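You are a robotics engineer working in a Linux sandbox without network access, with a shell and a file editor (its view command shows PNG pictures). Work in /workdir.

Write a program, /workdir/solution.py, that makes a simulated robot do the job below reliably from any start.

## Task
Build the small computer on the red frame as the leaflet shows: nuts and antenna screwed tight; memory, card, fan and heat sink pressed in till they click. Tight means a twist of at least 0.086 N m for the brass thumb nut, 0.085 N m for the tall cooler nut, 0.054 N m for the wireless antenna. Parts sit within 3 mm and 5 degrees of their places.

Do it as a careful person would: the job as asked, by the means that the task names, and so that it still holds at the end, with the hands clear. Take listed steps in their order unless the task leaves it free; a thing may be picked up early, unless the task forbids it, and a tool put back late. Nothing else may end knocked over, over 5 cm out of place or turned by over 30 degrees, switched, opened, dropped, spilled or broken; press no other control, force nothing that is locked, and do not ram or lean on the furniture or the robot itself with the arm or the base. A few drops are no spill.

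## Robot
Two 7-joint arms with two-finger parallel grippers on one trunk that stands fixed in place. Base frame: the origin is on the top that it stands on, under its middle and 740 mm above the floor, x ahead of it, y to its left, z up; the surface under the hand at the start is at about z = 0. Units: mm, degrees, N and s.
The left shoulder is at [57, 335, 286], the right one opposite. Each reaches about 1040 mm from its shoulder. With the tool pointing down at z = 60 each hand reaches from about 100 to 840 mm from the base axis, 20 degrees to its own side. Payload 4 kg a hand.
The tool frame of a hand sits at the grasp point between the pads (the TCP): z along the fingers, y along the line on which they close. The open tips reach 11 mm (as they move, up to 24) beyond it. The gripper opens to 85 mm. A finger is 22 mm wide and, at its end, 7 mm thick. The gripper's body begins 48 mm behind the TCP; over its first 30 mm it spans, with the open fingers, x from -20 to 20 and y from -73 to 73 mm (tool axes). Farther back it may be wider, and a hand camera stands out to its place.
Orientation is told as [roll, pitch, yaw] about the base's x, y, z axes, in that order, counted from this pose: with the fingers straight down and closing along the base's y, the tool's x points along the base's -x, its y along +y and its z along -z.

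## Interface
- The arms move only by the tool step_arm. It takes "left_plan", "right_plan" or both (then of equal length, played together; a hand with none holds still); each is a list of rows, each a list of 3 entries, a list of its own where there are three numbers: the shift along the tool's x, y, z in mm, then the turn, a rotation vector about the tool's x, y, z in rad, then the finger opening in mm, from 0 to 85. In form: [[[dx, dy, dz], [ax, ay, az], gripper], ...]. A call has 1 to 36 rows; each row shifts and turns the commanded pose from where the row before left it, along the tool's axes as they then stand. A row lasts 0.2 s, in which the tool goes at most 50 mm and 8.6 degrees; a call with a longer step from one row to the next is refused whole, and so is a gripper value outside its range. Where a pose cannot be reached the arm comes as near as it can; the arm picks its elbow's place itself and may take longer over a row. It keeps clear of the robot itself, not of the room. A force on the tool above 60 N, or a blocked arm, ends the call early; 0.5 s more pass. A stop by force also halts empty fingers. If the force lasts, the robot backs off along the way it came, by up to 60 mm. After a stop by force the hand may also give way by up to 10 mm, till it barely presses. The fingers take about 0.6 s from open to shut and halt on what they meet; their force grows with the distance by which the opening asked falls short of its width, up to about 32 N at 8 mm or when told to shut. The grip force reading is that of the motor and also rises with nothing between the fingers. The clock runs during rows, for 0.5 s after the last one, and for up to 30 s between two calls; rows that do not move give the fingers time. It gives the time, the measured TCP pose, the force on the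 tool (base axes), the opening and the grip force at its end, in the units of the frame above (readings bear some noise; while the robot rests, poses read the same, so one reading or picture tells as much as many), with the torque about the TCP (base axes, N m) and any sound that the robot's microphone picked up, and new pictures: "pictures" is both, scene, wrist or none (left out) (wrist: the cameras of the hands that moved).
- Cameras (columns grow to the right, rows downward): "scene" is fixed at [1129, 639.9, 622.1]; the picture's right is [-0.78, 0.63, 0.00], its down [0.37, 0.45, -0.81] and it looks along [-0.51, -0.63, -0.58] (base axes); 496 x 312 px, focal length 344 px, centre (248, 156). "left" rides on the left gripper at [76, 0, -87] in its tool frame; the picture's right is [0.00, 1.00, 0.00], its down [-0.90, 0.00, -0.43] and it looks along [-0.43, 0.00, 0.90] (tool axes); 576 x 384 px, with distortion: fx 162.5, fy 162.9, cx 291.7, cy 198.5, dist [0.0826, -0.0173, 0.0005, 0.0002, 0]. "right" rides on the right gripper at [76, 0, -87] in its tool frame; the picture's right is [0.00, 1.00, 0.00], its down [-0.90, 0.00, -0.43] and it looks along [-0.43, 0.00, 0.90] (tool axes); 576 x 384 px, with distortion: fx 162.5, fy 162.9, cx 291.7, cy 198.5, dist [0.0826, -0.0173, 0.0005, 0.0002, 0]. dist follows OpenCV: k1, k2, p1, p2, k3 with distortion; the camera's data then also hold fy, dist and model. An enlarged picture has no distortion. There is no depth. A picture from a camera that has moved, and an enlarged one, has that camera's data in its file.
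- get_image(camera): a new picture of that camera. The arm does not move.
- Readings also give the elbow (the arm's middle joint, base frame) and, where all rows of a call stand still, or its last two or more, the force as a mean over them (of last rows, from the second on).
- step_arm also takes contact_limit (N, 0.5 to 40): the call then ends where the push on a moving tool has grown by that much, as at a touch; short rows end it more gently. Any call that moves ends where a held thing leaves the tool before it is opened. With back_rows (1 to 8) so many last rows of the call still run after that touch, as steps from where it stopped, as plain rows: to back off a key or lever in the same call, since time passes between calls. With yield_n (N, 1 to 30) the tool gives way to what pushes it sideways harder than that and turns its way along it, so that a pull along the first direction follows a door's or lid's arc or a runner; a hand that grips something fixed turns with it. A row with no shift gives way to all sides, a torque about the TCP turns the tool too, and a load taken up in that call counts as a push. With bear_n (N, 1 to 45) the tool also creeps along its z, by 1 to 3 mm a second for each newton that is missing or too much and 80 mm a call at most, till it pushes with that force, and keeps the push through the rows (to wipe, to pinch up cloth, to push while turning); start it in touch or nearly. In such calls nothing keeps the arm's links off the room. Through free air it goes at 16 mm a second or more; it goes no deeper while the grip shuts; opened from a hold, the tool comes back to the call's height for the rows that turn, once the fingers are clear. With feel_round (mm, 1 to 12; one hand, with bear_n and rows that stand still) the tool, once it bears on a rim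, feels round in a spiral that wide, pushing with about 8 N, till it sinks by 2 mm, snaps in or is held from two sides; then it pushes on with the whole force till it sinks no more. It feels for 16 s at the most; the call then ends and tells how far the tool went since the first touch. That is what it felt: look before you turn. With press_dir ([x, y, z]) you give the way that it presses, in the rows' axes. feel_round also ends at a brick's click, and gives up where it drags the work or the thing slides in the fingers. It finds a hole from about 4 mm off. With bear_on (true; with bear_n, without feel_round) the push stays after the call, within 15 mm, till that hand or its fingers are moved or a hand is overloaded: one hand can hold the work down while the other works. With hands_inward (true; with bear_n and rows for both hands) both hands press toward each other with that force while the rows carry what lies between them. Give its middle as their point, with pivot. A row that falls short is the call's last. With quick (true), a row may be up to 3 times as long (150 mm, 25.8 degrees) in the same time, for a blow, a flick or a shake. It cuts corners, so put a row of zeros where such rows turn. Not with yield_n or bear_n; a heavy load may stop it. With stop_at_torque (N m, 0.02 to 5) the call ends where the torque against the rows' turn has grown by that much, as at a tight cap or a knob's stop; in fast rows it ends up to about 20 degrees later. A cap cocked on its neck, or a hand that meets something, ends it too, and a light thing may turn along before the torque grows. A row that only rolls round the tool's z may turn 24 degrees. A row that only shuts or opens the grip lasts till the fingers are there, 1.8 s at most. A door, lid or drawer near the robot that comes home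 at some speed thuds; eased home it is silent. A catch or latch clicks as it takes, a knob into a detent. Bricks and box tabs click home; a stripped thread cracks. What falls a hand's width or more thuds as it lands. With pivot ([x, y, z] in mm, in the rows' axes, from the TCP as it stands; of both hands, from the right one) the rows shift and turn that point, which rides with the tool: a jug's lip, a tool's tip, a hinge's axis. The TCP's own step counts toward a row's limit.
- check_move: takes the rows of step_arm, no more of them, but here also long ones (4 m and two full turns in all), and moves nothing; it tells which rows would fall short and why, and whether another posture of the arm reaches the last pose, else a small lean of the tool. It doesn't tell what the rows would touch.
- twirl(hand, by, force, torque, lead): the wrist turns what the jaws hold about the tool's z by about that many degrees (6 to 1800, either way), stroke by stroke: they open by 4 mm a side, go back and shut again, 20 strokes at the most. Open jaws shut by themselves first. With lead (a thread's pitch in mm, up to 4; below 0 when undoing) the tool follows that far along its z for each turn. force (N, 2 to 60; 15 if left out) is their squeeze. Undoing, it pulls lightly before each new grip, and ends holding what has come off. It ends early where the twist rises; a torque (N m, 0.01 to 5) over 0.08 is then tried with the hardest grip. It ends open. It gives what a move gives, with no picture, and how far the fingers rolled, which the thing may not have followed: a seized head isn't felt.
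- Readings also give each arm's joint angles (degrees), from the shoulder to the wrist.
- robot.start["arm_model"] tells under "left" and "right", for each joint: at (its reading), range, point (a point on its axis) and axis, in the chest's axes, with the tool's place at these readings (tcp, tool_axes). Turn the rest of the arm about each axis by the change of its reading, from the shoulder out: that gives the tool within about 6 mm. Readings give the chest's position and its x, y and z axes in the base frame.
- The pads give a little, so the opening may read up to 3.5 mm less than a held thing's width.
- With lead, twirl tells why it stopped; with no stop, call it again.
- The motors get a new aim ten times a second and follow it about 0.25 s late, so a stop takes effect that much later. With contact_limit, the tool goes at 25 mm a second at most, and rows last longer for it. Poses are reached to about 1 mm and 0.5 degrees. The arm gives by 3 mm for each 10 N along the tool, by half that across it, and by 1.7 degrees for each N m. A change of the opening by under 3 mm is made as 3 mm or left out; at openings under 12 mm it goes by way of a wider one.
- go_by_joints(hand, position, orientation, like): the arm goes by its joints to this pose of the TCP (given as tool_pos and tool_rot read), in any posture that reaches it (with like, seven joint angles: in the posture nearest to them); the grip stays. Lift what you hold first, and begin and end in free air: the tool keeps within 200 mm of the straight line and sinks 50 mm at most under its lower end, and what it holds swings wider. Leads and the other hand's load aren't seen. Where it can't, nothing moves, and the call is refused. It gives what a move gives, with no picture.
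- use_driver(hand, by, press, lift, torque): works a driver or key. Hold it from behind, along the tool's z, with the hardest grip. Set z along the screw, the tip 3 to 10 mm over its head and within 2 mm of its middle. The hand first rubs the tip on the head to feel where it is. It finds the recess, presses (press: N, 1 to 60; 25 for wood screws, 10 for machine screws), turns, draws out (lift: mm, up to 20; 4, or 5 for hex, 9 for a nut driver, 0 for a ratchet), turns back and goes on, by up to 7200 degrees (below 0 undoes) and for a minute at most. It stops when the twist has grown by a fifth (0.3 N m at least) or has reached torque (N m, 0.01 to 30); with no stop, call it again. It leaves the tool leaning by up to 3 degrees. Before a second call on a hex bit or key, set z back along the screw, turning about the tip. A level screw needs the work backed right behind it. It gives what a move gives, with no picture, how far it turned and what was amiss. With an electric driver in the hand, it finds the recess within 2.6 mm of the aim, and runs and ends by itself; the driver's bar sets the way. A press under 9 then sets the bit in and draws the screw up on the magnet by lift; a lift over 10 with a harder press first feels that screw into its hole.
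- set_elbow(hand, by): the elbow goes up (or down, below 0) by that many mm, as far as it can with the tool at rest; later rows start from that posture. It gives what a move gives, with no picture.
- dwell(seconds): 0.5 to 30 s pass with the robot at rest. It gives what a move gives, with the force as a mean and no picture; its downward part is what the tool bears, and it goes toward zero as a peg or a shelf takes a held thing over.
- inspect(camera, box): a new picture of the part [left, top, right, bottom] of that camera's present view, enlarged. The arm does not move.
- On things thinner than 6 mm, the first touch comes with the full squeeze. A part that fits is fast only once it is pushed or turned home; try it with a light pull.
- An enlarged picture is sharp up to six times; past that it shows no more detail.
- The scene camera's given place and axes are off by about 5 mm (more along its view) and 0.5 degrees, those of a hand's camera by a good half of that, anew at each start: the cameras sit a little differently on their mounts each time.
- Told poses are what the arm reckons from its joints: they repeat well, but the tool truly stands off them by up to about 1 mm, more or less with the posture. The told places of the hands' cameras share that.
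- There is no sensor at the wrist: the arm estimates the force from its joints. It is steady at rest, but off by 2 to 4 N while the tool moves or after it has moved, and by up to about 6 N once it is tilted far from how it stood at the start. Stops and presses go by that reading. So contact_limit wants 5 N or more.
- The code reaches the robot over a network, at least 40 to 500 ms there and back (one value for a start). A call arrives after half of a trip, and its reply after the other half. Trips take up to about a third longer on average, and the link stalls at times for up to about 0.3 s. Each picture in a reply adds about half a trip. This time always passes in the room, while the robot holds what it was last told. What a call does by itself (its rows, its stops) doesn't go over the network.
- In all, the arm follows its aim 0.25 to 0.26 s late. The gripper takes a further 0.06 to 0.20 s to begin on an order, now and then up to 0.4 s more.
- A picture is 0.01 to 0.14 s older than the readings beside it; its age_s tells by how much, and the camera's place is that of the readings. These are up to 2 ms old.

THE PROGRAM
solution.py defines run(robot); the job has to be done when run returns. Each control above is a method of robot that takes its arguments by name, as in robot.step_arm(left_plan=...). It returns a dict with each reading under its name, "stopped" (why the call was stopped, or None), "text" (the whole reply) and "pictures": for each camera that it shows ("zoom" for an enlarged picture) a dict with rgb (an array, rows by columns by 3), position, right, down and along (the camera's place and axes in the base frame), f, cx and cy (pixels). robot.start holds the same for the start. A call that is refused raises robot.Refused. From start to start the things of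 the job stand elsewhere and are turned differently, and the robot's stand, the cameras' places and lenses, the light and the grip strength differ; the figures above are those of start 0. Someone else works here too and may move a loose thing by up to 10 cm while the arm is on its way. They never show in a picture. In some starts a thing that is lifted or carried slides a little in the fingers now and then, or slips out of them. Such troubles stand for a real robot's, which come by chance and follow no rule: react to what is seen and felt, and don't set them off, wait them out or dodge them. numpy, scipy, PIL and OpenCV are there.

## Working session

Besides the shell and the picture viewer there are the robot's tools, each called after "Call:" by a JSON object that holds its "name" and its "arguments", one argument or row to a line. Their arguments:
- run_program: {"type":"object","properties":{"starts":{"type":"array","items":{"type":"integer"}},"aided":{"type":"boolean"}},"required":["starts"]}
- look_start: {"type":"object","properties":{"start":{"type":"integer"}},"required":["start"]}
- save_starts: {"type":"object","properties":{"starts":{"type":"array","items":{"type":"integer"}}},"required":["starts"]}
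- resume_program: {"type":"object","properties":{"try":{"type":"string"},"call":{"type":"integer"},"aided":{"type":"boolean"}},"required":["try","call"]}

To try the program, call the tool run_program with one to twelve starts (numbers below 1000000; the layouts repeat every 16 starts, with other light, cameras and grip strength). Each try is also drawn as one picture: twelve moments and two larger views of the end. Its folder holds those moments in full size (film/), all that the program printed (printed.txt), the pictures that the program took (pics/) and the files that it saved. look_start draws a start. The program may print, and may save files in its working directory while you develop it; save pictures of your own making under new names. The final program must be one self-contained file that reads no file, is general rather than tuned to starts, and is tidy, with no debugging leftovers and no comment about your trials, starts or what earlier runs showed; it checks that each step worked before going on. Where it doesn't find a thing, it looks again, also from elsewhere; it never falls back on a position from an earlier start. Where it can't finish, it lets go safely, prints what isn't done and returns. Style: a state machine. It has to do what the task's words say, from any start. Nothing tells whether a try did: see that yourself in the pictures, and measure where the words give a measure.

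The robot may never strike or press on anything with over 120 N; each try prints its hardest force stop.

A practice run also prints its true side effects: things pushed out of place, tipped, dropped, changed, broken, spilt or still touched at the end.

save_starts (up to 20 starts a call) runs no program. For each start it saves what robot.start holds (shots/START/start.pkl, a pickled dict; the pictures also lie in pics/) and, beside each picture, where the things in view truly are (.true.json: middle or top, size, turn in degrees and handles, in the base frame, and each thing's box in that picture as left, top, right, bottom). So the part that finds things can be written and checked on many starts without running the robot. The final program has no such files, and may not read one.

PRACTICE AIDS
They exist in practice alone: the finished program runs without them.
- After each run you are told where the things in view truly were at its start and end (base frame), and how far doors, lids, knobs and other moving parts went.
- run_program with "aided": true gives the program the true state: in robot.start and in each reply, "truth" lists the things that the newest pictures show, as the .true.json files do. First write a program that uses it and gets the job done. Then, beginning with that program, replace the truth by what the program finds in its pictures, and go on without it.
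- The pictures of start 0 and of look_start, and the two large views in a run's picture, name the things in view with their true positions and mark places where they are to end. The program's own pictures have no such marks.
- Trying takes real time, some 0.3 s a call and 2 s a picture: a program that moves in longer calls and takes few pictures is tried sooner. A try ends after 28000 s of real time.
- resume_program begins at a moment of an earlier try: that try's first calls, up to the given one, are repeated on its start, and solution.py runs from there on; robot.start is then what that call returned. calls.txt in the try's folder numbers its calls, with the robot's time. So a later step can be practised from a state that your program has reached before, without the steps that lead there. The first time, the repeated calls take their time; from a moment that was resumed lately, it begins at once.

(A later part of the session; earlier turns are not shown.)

```bash
cd /workdir && cat src/f_kinds.py src/h_find.py
```

```text
# --------------------------------------------------------------------------
# The parts, the ways to hold them, and the leaflet's steps.
# --------------------------------------------------------------------------

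UPRIGHT = np.eye(4)
ON_SIDES = (turn(X, 90), turn(X, -90), turn(Y, 90), turn(Y, -90))
UPSIDE_DOWN = turn(X, 180)


@dataclass
class Grips:
    """Poses of the tool in a part's frame, with the widths that they span and how poor a hold each gives."""
    poses: np.ndarray
    widths: np.ndarray
    costs: np.ndarray

    def __getitem__(self, chosen):
        chosen = np.atleast_1d(chosen)
        return Grips(self.poses[chosen], self.widths[chosen], self.costs[chosen])

    def __len__(self):
        return len(self.poses)


def slack(width, extra=8.0):
    """The opening with which the fingers pass by a part of this width."""
    return float(np.clip(width + extra, 14, 85))


@dataclass
class Pinch:
    """Two opposite faces of a box on a part, and places between them for the finger tips."""
    axis: int
    box: tuple
    tips: tuple
    step: float = 5.0

    def grips(self, shape):
        low, high = np.transpose(self.box)
        closing, width = np.eye(3)[self.axis], high[self.axis] - low[self.axis]
        first = np.eye(3)[(self.axis + 1) % 3]
        tips = list(self.tips)
        tips.insert(self.axis, [(low + high)[self.axis] / 2])
        poses = np.array([axes_pose(tip, closing, carry(turn(closing, angle), first)) @ shift(0, 0, -tip_reach(width))
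                          for tip in itertools.product(*tips) for angle in np.arange(0, 360, self.step)])

        size = np.delete(high - low, self.axis)
        counts = np.insert(np.clip(size // 1.5, 8, 40).astype(int), self.axis, 1)
        face = list(itertools.product(*(np.linspace(a, b, 2 * count + 1)[1::2] for a, b, count in zip(low, high, counts))))
        x, z = (np.float32(inverse(poses)[:, axis]) @ np.float32(np.c_[face, np.ones(len(face))]).T for axis in (0, 2))
        covered = (np.abs(x) < 11) & (np.abs(z - np.float32(tip_reach(width) - 19)) < 18.2)
        share = np.minimum(covered.mean(1) * size.prod() / min(0.8 * size.prod(), 15 * min(size.min(), 18)), 1)
        poses, share = poses[share > 0.45], share[share > 0.45]

        hand = np.vstack([points for points, _ in hand_skin(width + 1, width + 1)])
        free = ~within(poses, hand, shape.solids) & ~within(inverse(poses), shape.points[::3], hand_solids(slack(width))[6:], 3)
        poses, share = poses[free], share[free]
        costs = 5 * (1 - share) ** 2 + np.abs(carry(inverse(poses), shape.middle)[:, 0]) / 25
        return np.concatenate([poses, poses @ turn(Z, 180)]), np.full(2 * len(poses), width), np.tile(costs, 2)


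@dataclass(eq=False)
class Kind:
    name: str
    shape: Shape
    turns: int                          # in so many places round its z it looks the same; 0: in all
    pinches: tuple
    rests: tuple = (UPRIGHT,)           # the stances in which it stays where it is put down
    levels: tuple = (MAT_TOP / 2,)      # about how high its foot may be at the start
    holder: Shape = None                # what it stands in or on at the start
    topples: bool = False               # whether it is likely to be found lying

    @cached_property
    def grips(self):
        return Grips(*(np.concatenate(column) for column in zip(*(pinch.grips(self.shape) for pinch in self.pinches))))

    @property
    def stances(self):
        """All the ways in which it can lie."""
        sides = {0: ON_SIDES[:1], 1: ON_SIDES, 2: ON_SIDES[::2], 4: ON_SIDES[:1]}[self.turns]
        return (UPRIGHT, UPSIDE_DOWN) + sides

    def twins(self, pose, count=24):
        """The poses that can't be told from this one."""
        if self.turns:
            return np.array([pose @ turn(Z, 360 * k / self.turns) for k in range(self.turns)])
        return np.array([pose @ turn(Z, heading(pose[2]) + 360 * k / count) for k in range(count)])

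    def offset(self, pose, place):
        """How far a pose is from a place: sideways, upward, and in degrees."""
        step = carry(inverse(place), carry(pose, self.shape.middle * (1, 1, 0))) - self.shape.middle * (1, 1, 0)
        angle = min(apart(twin, place)[1] for twin in self.twins(pose)) if self.turns else angle_between(pose[:3, 2], place[:3, 2])
        return np.linalg.norm(step[:2]), step[2], angle


def barrel(radius, zs, tips):
    """The pinch across a round part."""
    return Pinch(1, ((-1, 1), (-radius, radius), zs), (np.arange(-4.5, 5, 1.5), tips))


LYING = (UPRIGHT, turn(Y, 90))
MOTHERBOARD = Kind('motherboard', BOARD, 1, (
    Pinch(1, (span(-2.5, 74), span(-74, 22), (1.6, 31.4)), ((0,), (11,))),), levels=(26,), holder=holder_shape(160, 130, 20, -20))
THUMB_NUT = Kind('brass thumb nut', thumb_nut_shape(), 0, (barrel(7.4, (4, 16), (3.5, 5, 6.5, 8, 9.5)),), LYING, (0, MAT_TOP), topples=True)
HEAT_SINK = Kind('heat sink', heat_sink_shape(), 2, tuple(
    Pinch(axis, ((-11, 11), (-11, 11), (0, 17)), ((-6, -3, 0, 3, 6), (3, 5, 7, 9, 11))) for axis in (0, 1)))
PROCESSOR = Kind('processor', processor_shape(), 1, tuple(
    Pinch(axis, ((-half, half), (-half, half), zs), ((0,), tips))
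    for axis in (0, 1) for half, zs, tips in ((17.5, (1.4, 6), (1.5, 2.5)), (20, (0, 1.4), (-3, 4)))),
    levels=(MAT_TOP / 2, 16), holder=holder_shape(30, 30, 10, -10))
COOLER = Kind('cooler', cooler_shape(), 2, (
    Pinch(1, ((-27, 27), (-27, 27), (0, 26)), ((-12, 0, 12), (6, 10, 14, 18))),
    Pinch(2, ((-27, 27), (-27, 27), (0, 26)), ((0,), (-10, 10)), 15)))
TALL_NUT = Kind('tall cooler nut', tall_nut_shape(), 0, (barrel(7, (20.3, 36), (12, 17, 22, 24.5, 27)),), LYING)
FAN = Kind('fan', fan_shape(), 4, (
    Pinch(1, ((-25, 25), (-25, 25), (0, 15)), ((-8, 0, 8), (2, 4, 6, 7.5, 9, 11, 13))),
    Pinch(2, ((-25, 25), (-25, 25), (0, 15)), ((-8, 8), (-14, 14)), 15)))
MEMORY = Kind('memory module', memory_shape(), 1, (
    Pinch(1, ((-66.5, 66.5), (-3.3, 3.3), (6, 37.2)), ((-15, 0, 15), (20, 23, 26))),
    Pinch(2, ((-64, 64), (-3, 3), (0, 37.2)), ((-45, -30, 0, 30, 45), (-2.5, 0, 2.5)))),
    ON_SIDES[:2], holder=holder_shape(143, 13, 12))
ANTENNA = Kind('antenna', antenna_shape(), 0, (barrel(6, (0, 31), (8, 12, 16, 20)),), LYING)
CARD = Kind('graphics card', card_shape(), 1, (
    Pinch(0, ((-8, 8), (-66, 66), (8, 60.7)), ((-12, 0, 12), (38, 44))),
    Pinch(2, ((-8, -2), (-41, 41), (0, 64)), ((-6, -3, 0, 4), (-32, 0, 32)))), ON_SIDES[2:], holder=holder_shape(30.5, 114, 7.3), topples=True)
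DRIVE = Kind('drive', drive_shape(), 2, (
    Pinch(0, ((-3.3, 3.3), (-34.7, 34.7), (0, 99.8)), ((0,), (74, 80))),
    Pinch(1, ((-3.3, 3.3), (-34.7, 34.7), (0, 99.8)), ((-2.8, 0, 2.8), (30, 50, 74, 80)))),
    ON_SIDES[2:3], holder=holder_shape(15, 77, 14))
SUPPLY = Kind('power supply', supply_shape(), 2, (
    Pinch(1, ((-49.6, 49.6), (-27, 27), (0, 39.6)), ((-20, 0, 20), (12, 18, 26))),
    Pinch(2, ((-49.6, 49.6), (-27, 27), (0, 39.6)), ((-20, 0, 20), (-8, 8)), 15)))

# The big ones come first: what has been found is left out of the search for the rest.
KINDS = (MOTHERBOARD, SUPPLY, CARD, DRIVE, MEMORY, COOLER, FAN, PROCESSOR, HEAT_SINK, THUMB_NUT, TALL_NUT, ANTENNA)


@dataclass
class Thread:
    pitch: float
    torque: float       # asked of the wrist, somewhat over what counts as tight
    width: float        # where the fingers turn it
    tips: float         # how far over its seat the finger tips stay
    top: float          # where the stretch that they touch ends


@dataclass
class Step:
    kind: Kind
    host: Kind          # the part that takes it; None for the frame
    seat: tuple         # its place on the host
    mouth: float        # how far over its seat it first meets the host
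    rest: float = 0.0   # how far over its seat it stays before it is pressed or screwed home
    press_at: tuple = None
    thread: Thread = None


STEPS = (
    Step(MOTHERBOARD, None, (0, 0, BOARD_SEAT), 11.5),
    *(Step(THUMB_NUT, None, (x, y, BOARD_SEAT + 1.6), 9.5, 4.3, thread=Thread(0.7, 0.12, 14.8, 7.5, 16)) for x, y in POSTS[:2]),
    Step(HEAT_SINK, MOTHERBOARD, (36.2, -40, 1.9), 4.5, 1.0, press_at=(0, 0, 17)),
    Step(PROCESSOR, MOTHERBOARD, (-25, -5, 4.6), 3.0),
    Step(COOLER, MOTHERBOARD, (-25, -5, 10.5), 17.0),
    *(Step(TALL_NUT, MOTHERBOARD, (x, -5, 12.8), 13.5, 4.9, thread=Thread(0.7, 0.12, 14, 25.5, 36)) for x in (15, -65)),
    Step(FAN, COOLER, (0, 0, 22.0), 4.5, 1.0, press_at=(0, 0, 15)),
    *(Step(MEMORY, MOTHERBOARD, (-12.9, y, 2.0), 7.0, 2.5, press_at=(0, 0, 37.2)) for y in (45.9, 69.9)),
    Step(ANTENNA, MOTHERBOARD, (-30.3, -74.6, 31.6), 8.0, 3.7, thread=Thread(1.3, 0.082, 12, 14, 31)),
    Step(CARD, MOTHERBOARD, (67, -10, 2.0), 7.5, 1.2, press_at=(-5, 0, 64)),
    *(Step(DRIVE, None, (x, 147.6, PLATE_TOP), 22.0) for x in (81.8, 41.9)),
    Step(SUPPLY, None, (-40.1, 147.7, PLATE_TOP), 8.0),
)


# --------------------------------------------------------------------------
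# Finding the frame, the mat and the leaflet, and where the hands' cameras truly sit.
# --------------------------------------------------------------------------

def likeliest(likeness, poses, sigma, blur):
    """The best pose that can be reached from the best of these, and its score."""
    poses = np.array(poses)
    poses = distinct(poses, likeness(poses, blur, stride=2), likeness.shape, 2 * blur, 2, 2)
    poses, scores = climb(likeness, poses, np.array(sigma, float), np.geomspace(blur, 1.5, 7))
    return poses[0], scores[0]


def scattered(pose, shape, xs, ys, yaws, zs=(0,)):
    """The pose, shifted by all of these and turned about the shape's middle."""
    steps = np.array(list(itertools.product(xs, ys, zs, (0,), (0,), yaws)), float)
    return list(jolted(np.tile(pose, (len(steps), 1, 1)), steps, shape.middle))


def spot_frame(views):
    """The frame's rough pose from wide pictures, or None."""
    poses, near = [], range(-45, 46, 15)
    for view in views:
        _, _, stats, middles = cv2.connectedComponentsWithStats((tint_map(view.hsv, 'red') > 128).astype(np.uint8))
        for point, pixels in zip(view.on_level(middles[1:], PLATE_TOP), stats[1:, cv2.CC_STAT_AREA]):
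            if 12000 < pixels / view.scale(point) ** 2 < 90000:
                poses += scattered(shift((point - FRAME.middle) * (1, 1, 0)), FRAME, near, near, range(0, 360, 10))
    if not poses:
        return None
    pose, score = likeliest(Likeness(FRAME, views), poses, (10, 10, 0, 0, 0, 4), 10)
    return pose if score > 0.3 else None


def calibrate(frame, views, pad_view):
    """Fits a camera's mounting to the frame, seen from several sides, and to the finger pads.

    Returns the mounting's error, the frame's pose and the share of supported edges.
    """
    near = range(-20, 21, 10)
    frame = likeliest(Likeness(FRAME, views[:1]), scattered(frame, FRAME, near, near, (-4, 0, 4), near), (5, 5, 5, 0, 0, 2), 6)[0]
    frame = fit(FRAME, frame, views[:1], (9, 9, 9, 0.5, 0.5, 3), reaches=(6, 5, 4, 3, 2, 1.5))[0]
    closer = frame[2, 3] / -views[0].told[2, 2]
    frame = shift(closer * views[0].told[:3, 2]) @ frame
    frame = shift(*frame[:2, 3], 0) @ turn(Z, heading(frame[:3, 0]))
    error, support = shift(0, 0, closer), 0.0
    for pad_views, height, reaches in (((), 0.1, (7, 6, 5, 4, 3, 2, 1.5, 1)), ((pad_view,), 1.0, (1.5, 1.2, 1, 0.7, 0.5, 0.4))):
        sightings = [Sighting(FRAME, view, lambda x, view=view: (nudged(frame, x[6:]), view.told @ nudged(error, x)))
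                     for view in views]
        sightings += [Sighting(pads_shape(view.opening), view, lambda x, view=view: (view.tool, view.told @ nudged(error, x)),
                               fingers=False) for view in pad_views]
        x, support = adjust(sightings, (3, 3, 6, 0.4, 0.4, 0.4, 5, 5, height, 0.1, 0.1, 1), reaches)
        error, frame = nudged(error, x), nudged(frame, x[6:])
    return error, frame, support


def ground_maps(pose, views, pitch):
    """A grid on the table round the pose, with maps of how well the views show mat at its points, and wood."""
    grid = carry(pose, np.stack(np.broadcast_arrays(*np.ogrid[-320:321:pitch, -640:641:pitch], MAT_TOP / 2), -1))
    shown, seen = np.zeros((2, *grid.shape[:2])), 0.1
    for view in views:
        pixels = view.project(grid)
        weight = view.holds(pixels) * (view.eye[2] / np.linalg.norm(grid - view.eye, axis=-1)) ** 6
        shown += [weight * sample(tint_map(view.hsv, name), pixels) / 255 for name in ('mat', 'wood')]
        seen += weight
    return grid, shown / seen


def find_mat(frame, views):
    """The pose of the mat that the frame stands on, and the share of it that shows."""
    found, cells = [], tuple(np.ptp(MAT.bounds, axis=0)[1::-1].astype(int) // 8)
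    for yaw in range(-12, 13, 2):
        pose = shift(carry(frame, FRAME.middle * (1, 1, 0))) @ turn(Z, heading(frame[:3, 0]) + yaw)
        grid, (mat, wood) = ground_maps(pose, views, 8)
        shares = cv2.blur(mat - wood, cells, borderType=cv2.BORDER_CONSTANT)
        pose[:2, 3] = grid.reshape(-1, 3)[shares.argmax(), :2]
        found.append((shares.max(), pose))
    share, pose = max(found, key=lambda item: item[0])
    return fit(MAT, pose, views, (6, 6, 0.1, 0.02, 0.02, 1), reaches=(12, 9, 6, 4, 3, 2))[0], share


def find_clearings(mat, views):
    """Points on the bare mat and on the table on the robot's side of it, and how far the ground is bare round each."""
    grid, maps = ground_maps(mat, views, 4)
    x, y, _ = np.moveaxis(carry(inverse(mat), grid), -1, 0)
    on_mat, before = ((np.abs(y) < MAT.bounds[1, 1]) & side for side in (np.abs(x) < MAT.bounds[1, 0], x < MAT.bounds[0, 0]))
    room = sum(4 * cv2.distanceTransform(np.uint8(where & (shows > 0.3)), cv2.DIST_L2, 5) for where, shows in zip((on_mat, before), maps))
    grid[..., 2] = MAT_TOP * on_mat
    chosen = ((room > 12) & (x > MAT.bounds[0, 0] - 90))[::3, ::3]
    return grid[::3, ::3][chosen], room[::3, ::3][chosen]


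def find_leaflet(mat, views):
    """The pose of the leaflet, which stands between the mat and the robot, and its score."""
    poses = scattered(shift(mat[:3, 3]), LEAFLET_MARGIN, range(-400, -159, 12), range(-360, 361, 24), range(-20, 21, 5))
    return likeliest(Likeness(LEAFLET_MARGIN, views, ground='wood'), poses, (8, 20, 0, 0, 0, 3), 8)
```

```bash
cd /workdir && cat src/g_plan.py
```

```text
# --------------------------------------------------------------------------
# What stands where on the bench, and how a part gets to its seat.
# --------------------------------------------------------------------------

@dataclass(eq=False)
class Thing:
    shape: Shape
    pose: np.ndarray
    kind: Kind = None
    holder: object = None
    examined: bool = False

    @property
    def middle(self):
        return carry(self.pose, self.shape.middle)

    @property
    def corners(self):
        return carry(self.pose, box_corners(self.shape.bounds))

    @property
    def core(self):
        """A few points well inside it."""
        return np.vstack([self.middle, self.middle + 0.4 * (self.corners - self.middle)])


@dataclass
class Bench:
    frame: Thing = None
    mat: Thing = None
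    clearings: tuple = ()
    fixtures: list = field(default_factory=list)
    loose: list = field(default_factory=list)
    mounted: list = field(default_factory=list)

    def things(self, *without):
        return [thing for thing in [self.frame, *self.fixtures, *self.loose, *self.mounted] if thing and thing not in without]

    def hiding(self, *without):
        """The things as the cameras' code takes them."""
        return [(thing.shape, thing.pose) for thing in self.things(*without)]

    def host(self, step):
        return next(thing for thing in [self.frame, *self.mounted] if thing.kind is step.host)

    def seat(self, step):
        host = self.host(step).pose
        return shift(carry(host, step.seat)) @ turn(Z, heading(host[:3, 0]))

    def move_frame(self, change):
        for thing in [self.frame, *self.mounted]:
            thing.pose = change @ thing.pose

    def missing(self, kind):
        return sum(step.kind is kind for step in STEPS) - sum(thing.kind is kind for thing in self.things())

    @property
    def complete(self):
        return not any(self.missing(kind) for kind in KINDS)

    def relief(self, *without):
        return Relief(self.things(*without) + [self.mat] * bool(self.mat))


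class Relief:
    """How high things stand over each square millimetre of the table."""

    CORNER, SIZE = np.array([100, -650]), (1300, 900)

    def __init__(self, things):
        self.maps = {0: np.zeros(self.SIZE, np.uint16)}     # in tenths of a millimetre
        boxes = [carry(thing.pose, box_corners(box)) for thing in things for box in thing.shape.solids]
        for corners in sorted(boxes, key=lambda corners: corners[:, 2].max()):
            outline = cv2.convexHull(((corners[:, :2] - self.CORNER) * 16).round().astype(np.int32))
            cv2.fillConvexPoly(self.maps[0], outline, float(10 * corners[:, 2].max()), shift=4)

    def heights(self, points, radius=0):
        """The greatest height within the radius of each point."""
        radius = round(radius)
        if radius not in self.maps:
            shape = cv2.MORPH_ELLIPSE if radius < 10 else cv2.MORPH_RECT
            self.maps[radius] = cv2.dilate(self.maps[0], cv2.getStructuringElement(shape, (2 * radius + 1,) * 2))
        columns, rows = ((points[..., k] - self.CORNER[k] + 0.5).astype(int).clip(0, self.SIZE[1 - k] - 1) for k in range(2))
        return self.maps[radius][rows, columns] / 10

    def headroom(self, poses, groups, margin=0.0):
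        """For each pose, how far its groups of points stay over all that is within the margin of them."""
        room = np.full(len(poses), np.inf)
        for points, radius in groups:
            placed = carry(poses, points)
            over = placed[..., 2] - self.heights(placed, radius + margin)
            room = np.minimum(room, over.min(1) - (radius - 1.2) / 2)
        return room

    def cramp(self, tools, widths):
        """How little room the hand has at these poses, to shut on these widths; infinite where it has none."""
        costs = np.full(len(tools), np.inf)
        for width in np.unique(widths):
            hand, free = hand_skin(slack(width), width), np.flatnonzero(widths == width)
            for group in ((hand[0][0][::23], 1.2), *hand[::-1]):
                free = free[self.headroom(tools[free], [group]) > 0.2]
            costs[free] = np.clip(1 - self.headroom(tools[free], hand, 2) / 1.5, 0, 1.3)
        return costs

    def passes(self, arm, poses):
        """Whether the upper arm and the forearm stay clear."""
        elbow, wrist = arm.limbs(poses)
        points = np.array([a + share * (b - a) for a, b in ((arm.shoulder, elbow), (elbow, wrist)) for share in (0.35, 0.55, 0.75, 1)])
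        return (points[..., 2] - self.heights(points, 40)).min(0) > 50


@dataclass
class Leg:
    """Where a held part goes next: to its seat, to a rest on the bench, or into the other hand."""
    end: str
    pose: np.ndarray
    grip: Grips = None


def tilts(poses, grips, most_lean=65.0, most_slant=38.0):
    """For each pose of a part and each grip, the cost of the tool's lean and of the slant of its fingers' line."""
    leans = np.degrees(np.arccos(np.clip(-poses[:, 2, :3] @ grips.poses[:, :3, 2].T, -1, 1)))
    slants = np.degrees(np.arcsin(np.abs(poses[:, 2, :3] @ grips.poses[:, :3, 1].T).clip(0, 1)))
    return np.where((leans <= most_lean) & (slants <= most_slant), (leans / 25) ** 2 + (slants / 15) ** 2, np.inf)


def strain(relief, arm, poses, grips, lift, costs, enough=np.inf):
    """Adds to such a table what the arm's reach and the room for the hand cost, from the cheapest entries on, till enough remain."""
    rows, columns = np.nonzero(np.isfinite(costs))
    tools, table = poses[rows] @ grips.poses[columns], np.full(costs.shape, np.inf)
    costs = costs[rows, columns] + (np.where(relief.passes(arm, tools), arm.effort(tools, lift), np.inf) if arm else 0)
    order = np.argsort(costs)[:np.isfinite(costs).sum()]
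    for chosen in np.array_split(order, len(order) // 150 + 1):
        table[rows[chosen], columns[chosen]] = costs[chosen] + relief.cramp(tools[chosen], grips.widths[columns[chosen]])
        if np.isfinite(table).sum() >= enough:
            break
    return table


class Planner:
    """Weighs the ways of getting one part to its seat: in one go, by way of the bench, or from hand to hand."""

    DETOUR, MOST_LEGS = 4.0, 3
    MEETING = np.array([520.0, 0.0, 220.0])

    def __init__(self, bench, crew, part, step):
        self.bench, self.crew, self.part, self.step = bench, crew, part, step
        self.kind, self.grips = part.kind, part.kind.grips
        self.relief = bench.relief(part)
        self.memo = {}

    def bearable(self, cost, legs):
        """Whether a way of so many legs is good enough not to look for longer ones."""
        return cost < (np.inf if legs == self.MOST_LEGS else 2 + (self.DETOUR + 2) * legs)

    def pick(self):
        """The arm that is to pick the part up, the twin of the part's pose that its grip refers to, and that grip."""
        for legs in range(1, self.MOST_LEGS + 1):
            cost, arm, twin, grip = self.pickup(self.part.pose, legs)
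            if self.bearable(cost, legs):
                return arm, twin, grip
        raise Trouble('there is no way to take it to its place')

    def next_leg(self, arm, grip):
        for legs in range(1, self.MOST_LEGS + 1):
            costs = {'seat': self.at_seat(arm, grip).min(), 'rest': self.by_rest(grip, legs).min(), 'pass': self.by_pass(arm, grip, legs)[0].min()}
            if self.bearable(min(costs.values()), legs):
                end = min(costs, key=costs.get)
                if end == 'seat':
                    return Leg(end, self.seats[self.at_seat(arm, grip).argmin()])
                if end == 'rest':
                    return self.resting(arm, grip, self.kind.rests[self.by_rest(grip, legs).argmin()], legs - 1)
                costs, poses, takers = self.by_pass(arm, grip, legs)
                return Leg(end, poses[0, costs.argmin()], takers[costs.argmin()])
        raise Trouble('it cannot be put anywhere as it is held')

    def pickup(self, pose, legs):
        """The best way of picking the part up from this pose: its cost, the arm, the pose's twin and the grip."""
        twins, ways = self.kind.twins(pose), []
        for arm in self.crew.arms:
            costs = tilts(twins, self.grips) + self.holding(arm, legs) + 0.7 * (arm is not self.crew.nearest(pose[:3, 3]))
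            table = strain(self.relief, arm, twins, self.grips, 16, costs, 200)
            twin, grip = np.unravel_index(table.argmin(), table.shape)
            ways.append((table.min(), arm, twins[twin], self.grips[grip]))
        return min(ways, key=lambda way: way[0])

    def holding(self, arm, legs):
        """The cost of getting to the seat in at most so many legs from each of the part's grips."""
        if (arm, legs) not in self.memo:
            if legs == 1:
                costs = self.at_seat(arm, self.grips).min(0) + self.grips.costs
            else:
                costs = np.minimum(self.holding(arm, legs - 1), self.by_rest(self.grips, legs).min(0) + self.grips.costs)
                if self.passable:
                    twins = self.kind.twins(self.part.pose)
                    givers = self.shortlist(strain(self.relief, arm, twins, self.grips, 16, tilts(twins, self.grips) + self.grips.costs).min(0))
                    passed = self.by_pass(arm, self.grips[givers], legs)[0].min(1, initial=np.inf)
                    costs[givers] = np.minimum(costs[givers], passed + self.grips.costs[givers])
            self.memo[arm, legs] = costs
        return self.memo[arm, legs]

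    # -- straight to the seat

    @cached_property
    def seats(self):
        return self.kind.twins(raised(self.bench.seat(self.step), self.step.rest * bool(self.step.thread)))

    def at_seat(self, arm, grips):
        costs = tilts(self.seats, grips, 51 if self.step.thread else 36)
        if self.step.press_at:
            costs += np.linalg.norm((carry(grips.poses, (0, 0, 20)) - self.step.press_at)[:, :2], axis=1) / 12
        return strain(self.relief, arm, self.seats, grips, self.step.mouth + 6, costs)

    # -- by way of the bench

    def grounded(self, grips):
        """The cost of each grip on the part when it rests on open ground, for each way in which it can."""
        if grips is not self.grips or 'grounded' not in self.memo:
            twins = [self.kind.twins(self.kind.shape.rested(stance, 0), 2) for stance in self.kind.rests]
            costs = np.array([strain(Relief([]), None, poses, grips, 0, tilts(poses, grips, most_slant=8)).min(0) for poses in twins])
            if grips is not self.grips:
                return costs
            self.memo['grounded'] = costs
        return self.memo['grounded']

    def by_rest(self, grips, legs):
        if legs == 1:
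            return np.full((1, len(grips)), np.inf)
        again = np.min([(self.grounded(self.grips) + self.holding(arm, legs - 1)).min(1) for arm in self.crew.arms], 0)
        return self.grounded(grips) + again[:, None] + self.DETOUR

    def spots(self):
        """A few open places where the part could be put down, each with its cost."""
        points, room = self.bench.clearings
        reach = self.kind.shape.radius + 6
        crowding = sum(np.clip(self.relief.heights(points[:, None] + circle(radius, 0, 24), 8) - 0.4 * radius, 0, 25).mean(1)
                       for radius in (25, 45, 70, 100, 140))
        costs = crowding / 5 + np.linalg.norm(points - self.part.middle, axis=1) / 400 + 0.5 * (points[:, 2] < MAT_TOP)
        costs[(room < reach) | (self.relief.heights(points, reach) > MAT_TOP + 1)] = np.inf
        for _ in range(10):
            if np.isfinite(costs).any():
                yield points[costs.argmin()], costs.min()
                costs[np.linalg.norm(points - points[costs.argmin()], axis=1) < 90] = np.inf

    def resting(self, arm, grip, stance, legs=0):
        """The leg that puts the part down in this stance, where it can be taken on in so many more."""
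        shape, best = self.kind.shape, (np.inf, None)
        turned = np.concatenate([self.kind.twins(turn(Z, yaw) @ stance, 2) for yaw in range(0, 360, 15)])
        for spot, cost in self.spots():
            poses = np.array([shape.rested(shift(spot - carry(pose, shape.middle)) @ pose, spot[2]) for pose in turned])
            costs = cost + strain(self.relief, arm, poses, grip, 30, tilts(poses, grip, most_slant=8))[:, 0]
            for number in np.argsort(costs)[:12:4 if stance is not UPRIGHT else 12]:
                if costs[number] < best[0]:
                    total = costs[number] + (self.pickup(poses[number], legs)[0] if legs else 0)
                    best = min(best, (total, poses[number]), key=lambda way: way[0])
        if best[1] is None:
            raise Trouble('there is no room to put it down')
        return Leg('rest', best[1])

    # -- from hand to hand

    @property
    def passable(self):
        return self.kind.turns and self.kind.shape.radius > 22

    def shortlist(self, costs, count=30):
        """The cheapest grips that are unlike each other."""
        poses, kept = self.grips.poses, []
        free = np.isfinite(costs)
        for best in np.argsort(costs):
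            if free[best] and len(kept) < count:
                kept.append(best)
                free &= (np.linalg.norm(poses[:, :3, 3] - poses[best, :3, 3], axis=1) > 9) | ((poses * poses[best])[:, :3, :3].sum((1, 2)) < 2.96)
        return np.array(kept, int)

    def by_pass(self, giver, given, legs):
        """For each given grip and each of a few for the other hand: the cost, and the pose in which the part is passed; also those few."""
        if legs == 1 or not self.passable:
            return np.full((len(given), 1), np.inf), None, None
        taker = self.crew.other(giver)
        takers = self.shortlist(self.holding(taker, legs - 1))
        if not len(takers):
            return np.full((len(given), 1), np.inf), None, None
        taken = self.grips[takers]
        first, second = np.broadcast_arrays(given.poses[:, None], taken.poses[None])
        across = unit(second[..., :3, 2] - first[..., :3, 2] + 1e-6) * giver.side
        ahead = first[..., :3, 2] + second[..., :3, 2] + 1e-3 * first[..., :3, 0]
        ahead = unit(ahead - dot(ahead, across)[..., None] * across)
        upright = np.tile(np.eye(4), (*ahead.shape[:2], 1, 1))
        upright[..., :3, :3] = np.stack([np.cross(across, -ahead), across, -ahead], -2)
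        upright[..., :3, 3] = -(upright[..., :3, :3] @ (first + second)[..., :3, 3:])[..., 0] / 2
        poses = np.array([shift(self.MEETING) @ turn(Y, -pitch) @ upright for pitch in (0, 20, 40, 60, 80)])
        costs = giver.effort(poses @ first) + taker.effort(poses @ second) + taker.effort(poses @ second @ shift(0, 0, -90))
        costs[:, angle_between(first[..., :3, 2], second[..., :3, 2]) < 75] = np.inf
        poses, costs = np.take_along_axis(poses, costs.argmin(0)[None, ..., None, None], 0)[0], costs.min(0)
        for width in np.unique(taken.widths):
            points = np.vstack([skin(boxes, 11) for boxes in finger_solids(slack(width, 12), width)] + [skin(PALM, 16), skin(CUFF, 32)])
            for row, (pose, held) in enumerate(zip(given.poses, given.widths)):
                chosen = np.flatnonzero(np.isfinite(costs[row]) & (taken.widths == width))
                near = [within(inverse(pose) @ taken.poses[chosen], points, hand_solids(slack(held)), margin) for margin in (6, 14)]
                costs[row, chosen] += np.where(near[0], np.inf, 1.5 * near[1])
        return costs + self.holding(taker, legs - 1)[takers] + self.DETOUR, poses, taken
```

```bash
cd /workdir && cat src/i_scout.py
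```

```text
# --------------------------------------------------------------------------
# Moving over the bench, and keeping what is known of it true.
# --------------------------------------------------------------------------

class Crew:
    """Both arms. One works at a time, while the other waits at its side."""

    CLEARANCE = 18.0    # over what is known to stand there
    BLIND = 140.0       # height of the TCP while something may stand where it isn't known

    def __init__(self, robot, bench):
        self.bench = bench
        self.arms = Arm(robot, 'left'), Arm(robot, 'right')

    def other(self, arm):
        return self.arms[1 - self.arms.index(arm)]

    def nearest(self, point):
        return min(self.arms, key=lambda arm: np.linalg.norm(point - arm.shoulder))

    @staticmethod
    def outline(arm, opening):
        """Points on the hand and on what it holds."""
        groups = hand_skin(float(round(max(opening, arm.opening))), float(round(min(opening, arm.opening))))
        if arm.load:
            groups += ((carry(arm.load.pose, skin([arm.load.part.shape.bounds], 12)), 6.0),)
        return groups

    def clear_over(self, arm, pose):
        """The pose, raised as far as the open hand needs."""
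        room = self.bench.relief().headroom(pose[None], self.outline(arm, 85), 6)[0]
        height = max(pose[2, 3] + max(self.CLEARANCE - room, 0), 0 if self.bench.complete else self.BLIND)
        return arm.within_reach(at_height(pose, height))

    def cross(self, arm, goal, opening=None):
        """Rises as far as is needed, crosses, and comes straight down on the goal."""
        opening = arm.asked if opening is None else opening
        relief, groups = self.bench.relief(*(hand.load.part for hand in self.arms if hand.load)), self.outline(arm, arm.opening if arm.load else opening)
        for height in np.arange(90 if self.bench.complete else self.BLIND, 480, 20):
            start, end = (arm.within_reach(at_height(pose, height)) if pose[2, 3] < height else pose for pose in (arm.aim, goal))
            path = arm.sweep(start, end)
            if relief.headroom(np.array([start, *path]), groups, 22).min() > self.CLEARANCE:
                break
        arm.go(start, opening, *path, goal, rest=1)

    def park(self, arm):
        if apart(arm.pose, arm.rest_pose)[0] > 30:
            self.cross(arm, arm.rest_pose)

    def travel(self, arm, goal, opening=None):
        self.park(self.other(arm))
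        self.cross(arm, goal, opening)


class Scout:
    """Finds things with the hands' cameras."""

    FAINT, SURE = 0.3, 0.6      # likeness, from afar
    BORNE_OUT = 0.22            # worth, from close by
    STILL_THERE = -0.12         # worth, in a single picture that may show little of a thing

    def __init__(self, robot, crew, bench):
        self.robot, self.crew, self.bench = robot, crew, bench
        self.calibrated, self.rounds = [], 0

    # -- the bench as a whole

    def find_frame(self):
        pictures = self.robot.start['pictures']
        frame = spot_frame([View(pictures['scene'])] + [View(pictures[arm.name]) for arm in self.crew.arms])
        for arm, y in itertools.product(self.crew.arms, (250, 0)):
            if frame is None:
                self.crew.travel(arm, arm.within_reach(arm.posed((600, y * arm.side, 330), -Z, 0)), 85)
                frame = spot_frame([arm.look([30, 0, 546, 344])])
        if frame is None:
            raise Trouble('the red frame is nowhere to be seen')
        self.bench.frame = Thing(FRAME, frame)

    def calibrate(self, arm):
        frame, views = self.bench.frame, []
        way = (frame.middle - arm.shoulder) * (1, 1, 0)
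        middle = (frame.middle - unit(way) * max(np.linalg.norm(way) - 640, 0)) * (1, 1, 0)
        for roll, height, aside, back in ((90, 210, 30, 0), (0, 170, 0, 40), (-80, 140, -10, 10), (140, 150, -50, 50)):
            position = middle + aside * arm.side * np.cross(Z, unit(way)) - back * unit(way) + height * Z
            self.crew.travel(arm, arm.within_reach(arm.posed(position, -Z, roll * arm.side), 715), 85)
            views.append(arm.look_at(frame.corners))
        pad_view = arm.look_at(carry(arm.pose, pads_shape(arm.opening).points), 5)
        starts = scattered(frame.pose, FRAME, (0,), (0,), (0,) if self.calibrated else (0, 180))
        error, pose, support = max((calibrate(start, views, pad_view) for start in starts), key=lambda result: result[2])
        if support < 0.6:
            raise Trouble(f'the {arm.name} camera does not show the frame as expected')
        # Both arms are made to agree on where the frame is, and that it stands on the table.
        if not self.calibrated:
            frame.pose = shift(*pose[:2, 3], 0) @ turn(Z, heading(pose[:3, 0]))
        arm.anchor = arm.bias = frame.middle - carry(pose, FRAME.middle)
        arm.mount_error, arm.tones = error, tone_curves(views)
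        self.calibrated.append(arm)

    def overview(self, arm):
        """Pictures of the arm's side of the bench, from other places each time."""
        views = []
        for station in range(5):
            zigzag, onward = 45 * (-1) ** (station + self.rounds), 30 + 100 * station + 37 * (self.rounds % 3)
            camera = shift(self.bench.frame.middle * (1, 1, 0) + (zigzag - 50, arm.side * onward, 220))
            self.crew.travel(arm, arm.within_reach(camera @ turn(Z, 90 * arm.side) @ DOWNWARD @ shift(-55, 0, 0), 715), 85)
            views += [arm.look(box) for box in ((90, 60, 330, 220), (254, 60, 494, 220))] + [arm.look((70, 0, 514, 296))]
        return views

    def find_fixtures(self, views):
        mat, share = find_mat(self.bench.frame.pose, views)
        if share < 0.1:
            raise Trouble('the mat cannot be made out')
        leaflet, score = find_leaflet(mat, views)
        self.bench.mat, self.bench.clearings = Thing(MAT, mat), find_clearings(mat, views)
        if score > self.FAINT:
            self.bench.fixtures.append(Thing(LEAFLET, leaflet))

    def survey(self):
        views = []
        for arm in self.crew.arms:
            if arm not in self.calibrated:
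                self.calibrate(arm)
            views += self.overview(arm)
        if not self.bench.mat:
            self.find_fixtures(views[2::3])
        del views[2::3]
        self.search(views)

    def search(self, views):
        """Searches the views for all the parts that are missing."""
        bench, margin = self.bench, 110 + 60 * min(self.rounds, 3)
        region = np.transpose([bench.mat.corners.min(0) - (margin, margin - 80, 0), bench.mat.corners.max(0) + margin - 80])[:2]
        doubtful = []
        for kind in KINDS:
            wanted = bench.missing(kind)
            found = self.candidates(kind, views, region, anyhow=self.rounds > 0) if wanted else []
            sure = max([self.SURE] + [score + 0.06 for _, score in found[wanted:]])
            for pose, score in found:
                (self.add if score > sure else doubtful.append)(Thing(kind.shape, pose, kind))
            if kind is PROCESSOR and not self.rounds:
                self.find_empty_holder(CARD, views, region)
        for thing in doubtful:
            if bench.missing(thing.kind) and not self.taken(thing) and self.match(thing, self.examine(thing)) and not self.taken(thing):
                self.add(thing)
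        self.rounds += 1

    def taken(self, thing):
        """Whether something else is known to be where this thing seems to be."""
        return any(within(inverse(a.pose)[None], b.core, a.shape.solids, -0.5)[0] for other in self.bench.things(thing)
                   if other.shape is not thing.kind.holder for a, b in ((thing, other), (other, thing)))

    def add(self, thing):
        self.bench.loose.append(thing)
        if thing.kind.holder and thing.pose[2, 2] > 0.96:
            thing.pose = thing.shape.levelled(thing.pose)
            thing.holder = Thing(thing.kind.holder, thing.pose)
            self.bench.fixtures.append(thing.holder)

    def find_empty_holder(self, kind, views, region):
        poses, scores = sweep_views(Likeness(kind.holder, views, self.bench.hiding()), (UPRIGHT,), region, (MAT_TOP,), 2)
        if len(poses) and scores[0] > self.SURE:
            self.bench.fixtures.append(Thing(kind.holder, kind.holder.rested(kind.holder.levelled(poses[0]), MAT_TOP)))

    def candidates(self, kind, views, region, anyhow, without=()):
        """The likeliest places of a kind, with their scores: as it stands at the start, or anyhow and on anything."""
        others = self.bench.hiding(*without)
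        searches = [(Likeness(kind.shape, views, others), kind.levels + (MAT_TOP / 2,) * (anyhow and min(kind.levels) > MAT_TOP))]
        if anyhow:
            searches += [(Likeness(kind.shape, views, others, over=level + 10, ground='any'), (level,)) for level in (PLATE_TOP, BOARD_SEAT + 2)]
        stances = kind.stances if anyhow else (UPRIGHT, *(stance for stance in kind.rests if kind.topples and stance is not UPRIGHT))
        results = [sweep_views(likeness, stances, region if k == 0 else self.footprint(region), levels, kind.turns or 360)
                   for k, (likeness, levels) in enumerate(searches)]
        poses, scores = (np.concatenate(column) for column in zip(*results))
        found = []
        for best in np.argsort(-scores)[:(scores > self.FAINT).sum()]:
            middle = carry(poses[best], kind.shape.middle)
            if all(np.linalg.norm(middle - carry(pose, kind.shape.middle)) > max(kind.shape.radius / 2, 14) for pose, _ in found):
                found.append((poses[best], scores[best]))
        return found[:4]

    def footprint(self, region):
        """The part of the region that the frame covers."""
        corners = self.bench.frame.corners[:, :2]
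        return np.clip(np.transpose([corners.min(0), corners.max(0)]), region[:, :1], region[:, 1:])

    # -- single things

    def examine(self, thing, reach=25.0):
        """Two pictures of a thing and of what is within reach of it, from sides that show it well."""
        arm, rolls = self.crew.nearest(thing.middle), np.arange(-120, 121, 40)
        height = thing.corners[:, 2].max() + 35 + 0.6 * (thing.shape.radius + reach)
        poses = [arm.within_reach(arm.posed((*thing.middle[:2], height), -Z, roll) @ shift(-10, 0, 0)) for roll in rolls]
        hidden = np.array([self.hidden(thing, carry(tool, arm.MOUNT[:3, 3])) for tool in poses])
        views = []
        for _ in range(2):
            best = np.argmin(hidden + np.abs(rolls - arm.roll) / 1000)
            hidden[np.abs(rolls - rolls[best]) < 70] += 1
            self.crew.travel(arm, self.crew.clear_over(arm, poses[best]), 85)
            views.append(arm.look_at(thing.corners, reach))
        return views

    def tracer(self, thing, views):
        foot, frame = thing.shape.heights(thing.pose)[0], self.bench.frame
        on_frame = frame and within(inverse(frame.pose)[None], thing.middle[None] * (1, 1, 0) + 10 * Z, FRAME.solids[:1], 10)[0]
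        return Tracer(thing.shape, views, thing.middle, self.bench.hiding(thing, thing.holder), 30, foot + 4,
                      'any' if on_frame or foot > 10 else 'ground')

    def match(self, thing, views):
        """Brings a thing's pose up to date, if the views show it close to where it was; tells whether they do."""
        shape, kind, starts = thing.shape, thing.kind, []
        ways = np.array([turn(Z, yaw) @ over for over in (UPRIGHT, UPSIDE_DOWN) for yaw in range(0, 360 // (kind.turns or 360), 90)])
        if shape.radius < 25:
            starts = [shift(thing.middle) @ turn(Z, yaw) @ stance @ shift(-shape.middle) for yaw in range(0, 360, 20) for stance in kind.stances]
        pose, worth = settle(self.tracer(thing, views), thing.pose, ways, starts, 0.04 if kind.topples else 0.12)
        if worth < self.BORNE_OUT:
            return False
        others, fine = self.bench.hiding(thing), (0.8, 0.6, 0.5)
        pose = fit(shape, pose, views, shape.step, others, fine)[0]
        if np.abs(carry(pose, shape.landmarks) - carry(shape.levelled(pose), shape.landmarks)).max() < min(0.4 + shape.radius / 50, 1.2):
            pose = fit(shape, shape.levelled(pose), views, shape.step * (1, 1, 1, 0.01, 0.01, 1), others, fine)[0]
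        if thing.holder and not thing.examined and pose[2, 2] > 0.99:
            thing.holder.pose = pose
        thing.pose, thing.examined = pose, True
        return True

    def check_neighbours(self, part):
        """Looks closely at the tall things beside a part, which the hand has to pass."""
        for thing in self.bench.loose:
            distance = np.linalg.norm((carry(thing.pose, thing.shape.points) - part.middle)[:, :2], axis=1).min()
            if not thing.examined and distance < 75 and thing.corners[:, 2].max() > part.middle[2] + 35:
                self.match(thing, self.examine(thing))

    def locate(self, thing):
        """Looks at a loose thing closely, and round about if it is gone; tells whether it was found."""
        if self.match(thing, self.examine(thing)):
            return True
        region = thing.middle[:2, None] + (-125, 125)
        for pose, _ in self.candidates(thing.kind, self.examine(thing, 125), region, True, (thing, thing.holder))[:2]:
            thing.pose = pose
            if self.match(thing, self.examine(thing)):
                return True
        return False

    def hidden(self, thing, eye):
        """The share of a thing that others hide from this place."""
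        points = thing.middle + 0.8 * (thing.corners - thing.middle)
        return np.any([piercing(pose, shape.solids, points, eye) for shape, pose in self.bench.hiding(thing, thing.holder)], 0).mean()

    def confirm(self, thing, view, freedom=(1, 1, 0.05, 0.02, 0.02, 1)):
        """Corrects a thing's pose a little, for the hand that took the picture; tells whether it is still there."""
        if self.hidden(thing, view.eye) > 0.6:
            return True
        shape, tracer = thing.shape, self.tracer(thing, [view])
        sigma = shape.step * freedom
        trials = tracer.pulled(round_about(shape, thing.pose[None], 120, 8 * sigma), 2 * sigma, (3, 2, 1.4, 1, 0.6))
        moved = np.linalg.norm(carry(trials, shape.landmarks) - carry(thing.pose, shape.landmarks), axis=2).max(1)
        worths = tracer.worth(trials) - 0.04 * np.minimum(moved, 5)
        if worths.max() < self.STILL_THERE or moved[worths.argmax()] > 4:
            return False
        thing.pose = fit(shape, trials[worths.argmax()], [view], sigma, self.bench.hiding(thing), (0.8, 0.6, 0.5))[0]
        return True

    # -- what is in a hand, and where it goes

    @staticmethod
    def follow(load, view):
        """Notes how the held part has slid in the fingers since its first picture. It is likeliest to slide down, or not at all."""
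        shape, before = load.part.shape, view.tool @ load.pose
        if load.marks is None:
            load.marks = marks_on(shape, before, view)
            return
        tracker = Tracker(shape, view, carry(before, shape.middle), load.marks)
        across, pads = view.tool[:3, 1], carry(view.tool, (tip_reach(load.grip.widths[0]) - 8) * Z)
        pads = axes_pose(pads, across, across[2] * across - Z + 0.2 * view.tool[:3, 2])
        slides = itertools.product((-6, -3, 0, 3, 6), np.arange(-6, 13, 1.5), shape.step[4] * np.arange(-9, 10, 3))
        trials = pads @ np.array([shift(x, 0, z) @ turn(Y, angle) for x, z, angle in slides]) @ inverse(pads) @ before
        trials = tracker.pulled(trials, shape.step * (0.1, 0.05, 1, 0.01, 0.5, 0.01), (1.6, 1.2, 0.8, 0.6, 0.4), pads)
        slides = np.abs([gap(np.eye(4), move) for move in inverse(pads) @ trials @ inverse(before) @ pads]) / shape.step
        worths = tracker.evidence(trials) - slides @ (0.06, 0, 0.01, 0, 0.02, 0) - 0.06 * np.minimum(np.linalg.norm(slides, axis=1) / 2, 1)
        if worths.max() > 0:
            load.pose = inverse(view.tool) @ trials[worths.argmax()]
        load.part.pose = view.tool @ load.pose

    def align(self, views, point, host=None):
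        """Brings the pose of the frame, with all that is on it, up to date near a point; tells whether the views bear it out."""
        bench = self.bench
        bases = [bench.frame, *bench.mounted[:1]]

        def change(x):
            return nudged(shift(point), x) @ shift(-point)

        sightings = [Sighting(thing.shape, view, lambda x, thing=thing, view=view: (change(x) @ thing.pose, view.pose), bench.hiding(thing))
                     for thing in bases for view in views]
        x, support = adjust(sightings, (1.5, 1.5, 0.5, 0.002, 0.002, 0.2), (3, 2, 1.4, 1, 0.7, 0.5))
        if support < 0.45:
            return False
        bench.move_frame(change(x))
        if host and host not in bases:
            host.pose = fit(host.shape, host.pose, views, (0.5, 0.5, 0.02, 0.002, 0.002, 0.7), bench.hiding(host), (1, 0.7, 0.5))[0]
        return True

    def check_frame(self, arm):
        """Looks at the whole frame, and searches for it if it has been moved."""
        frame, near = self.bench.frame, range(-110, 111, 10)
        self.crew.travel(arm, arm.within_reach(arm.posed(frame.middle + (-30, 0, 210), -Z, 90 * arm.side), 715))
        views = [arm.look_at(frame.corners, 70)]
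        if not self.align(views, frame.middle):
            poses = scattered(frame.pose, FRAME, near, near, range(-20, 21, 5))
            self.bench.move_frame(likeliest(Likeness(FRAME, views), poses, (6, 6, 0, 0, 0, 2), 7)[0] @ inverse(frame.pose))
            if not self.align(views, frame.middle):
                raise Trouble('the frame cannot be made out')
```

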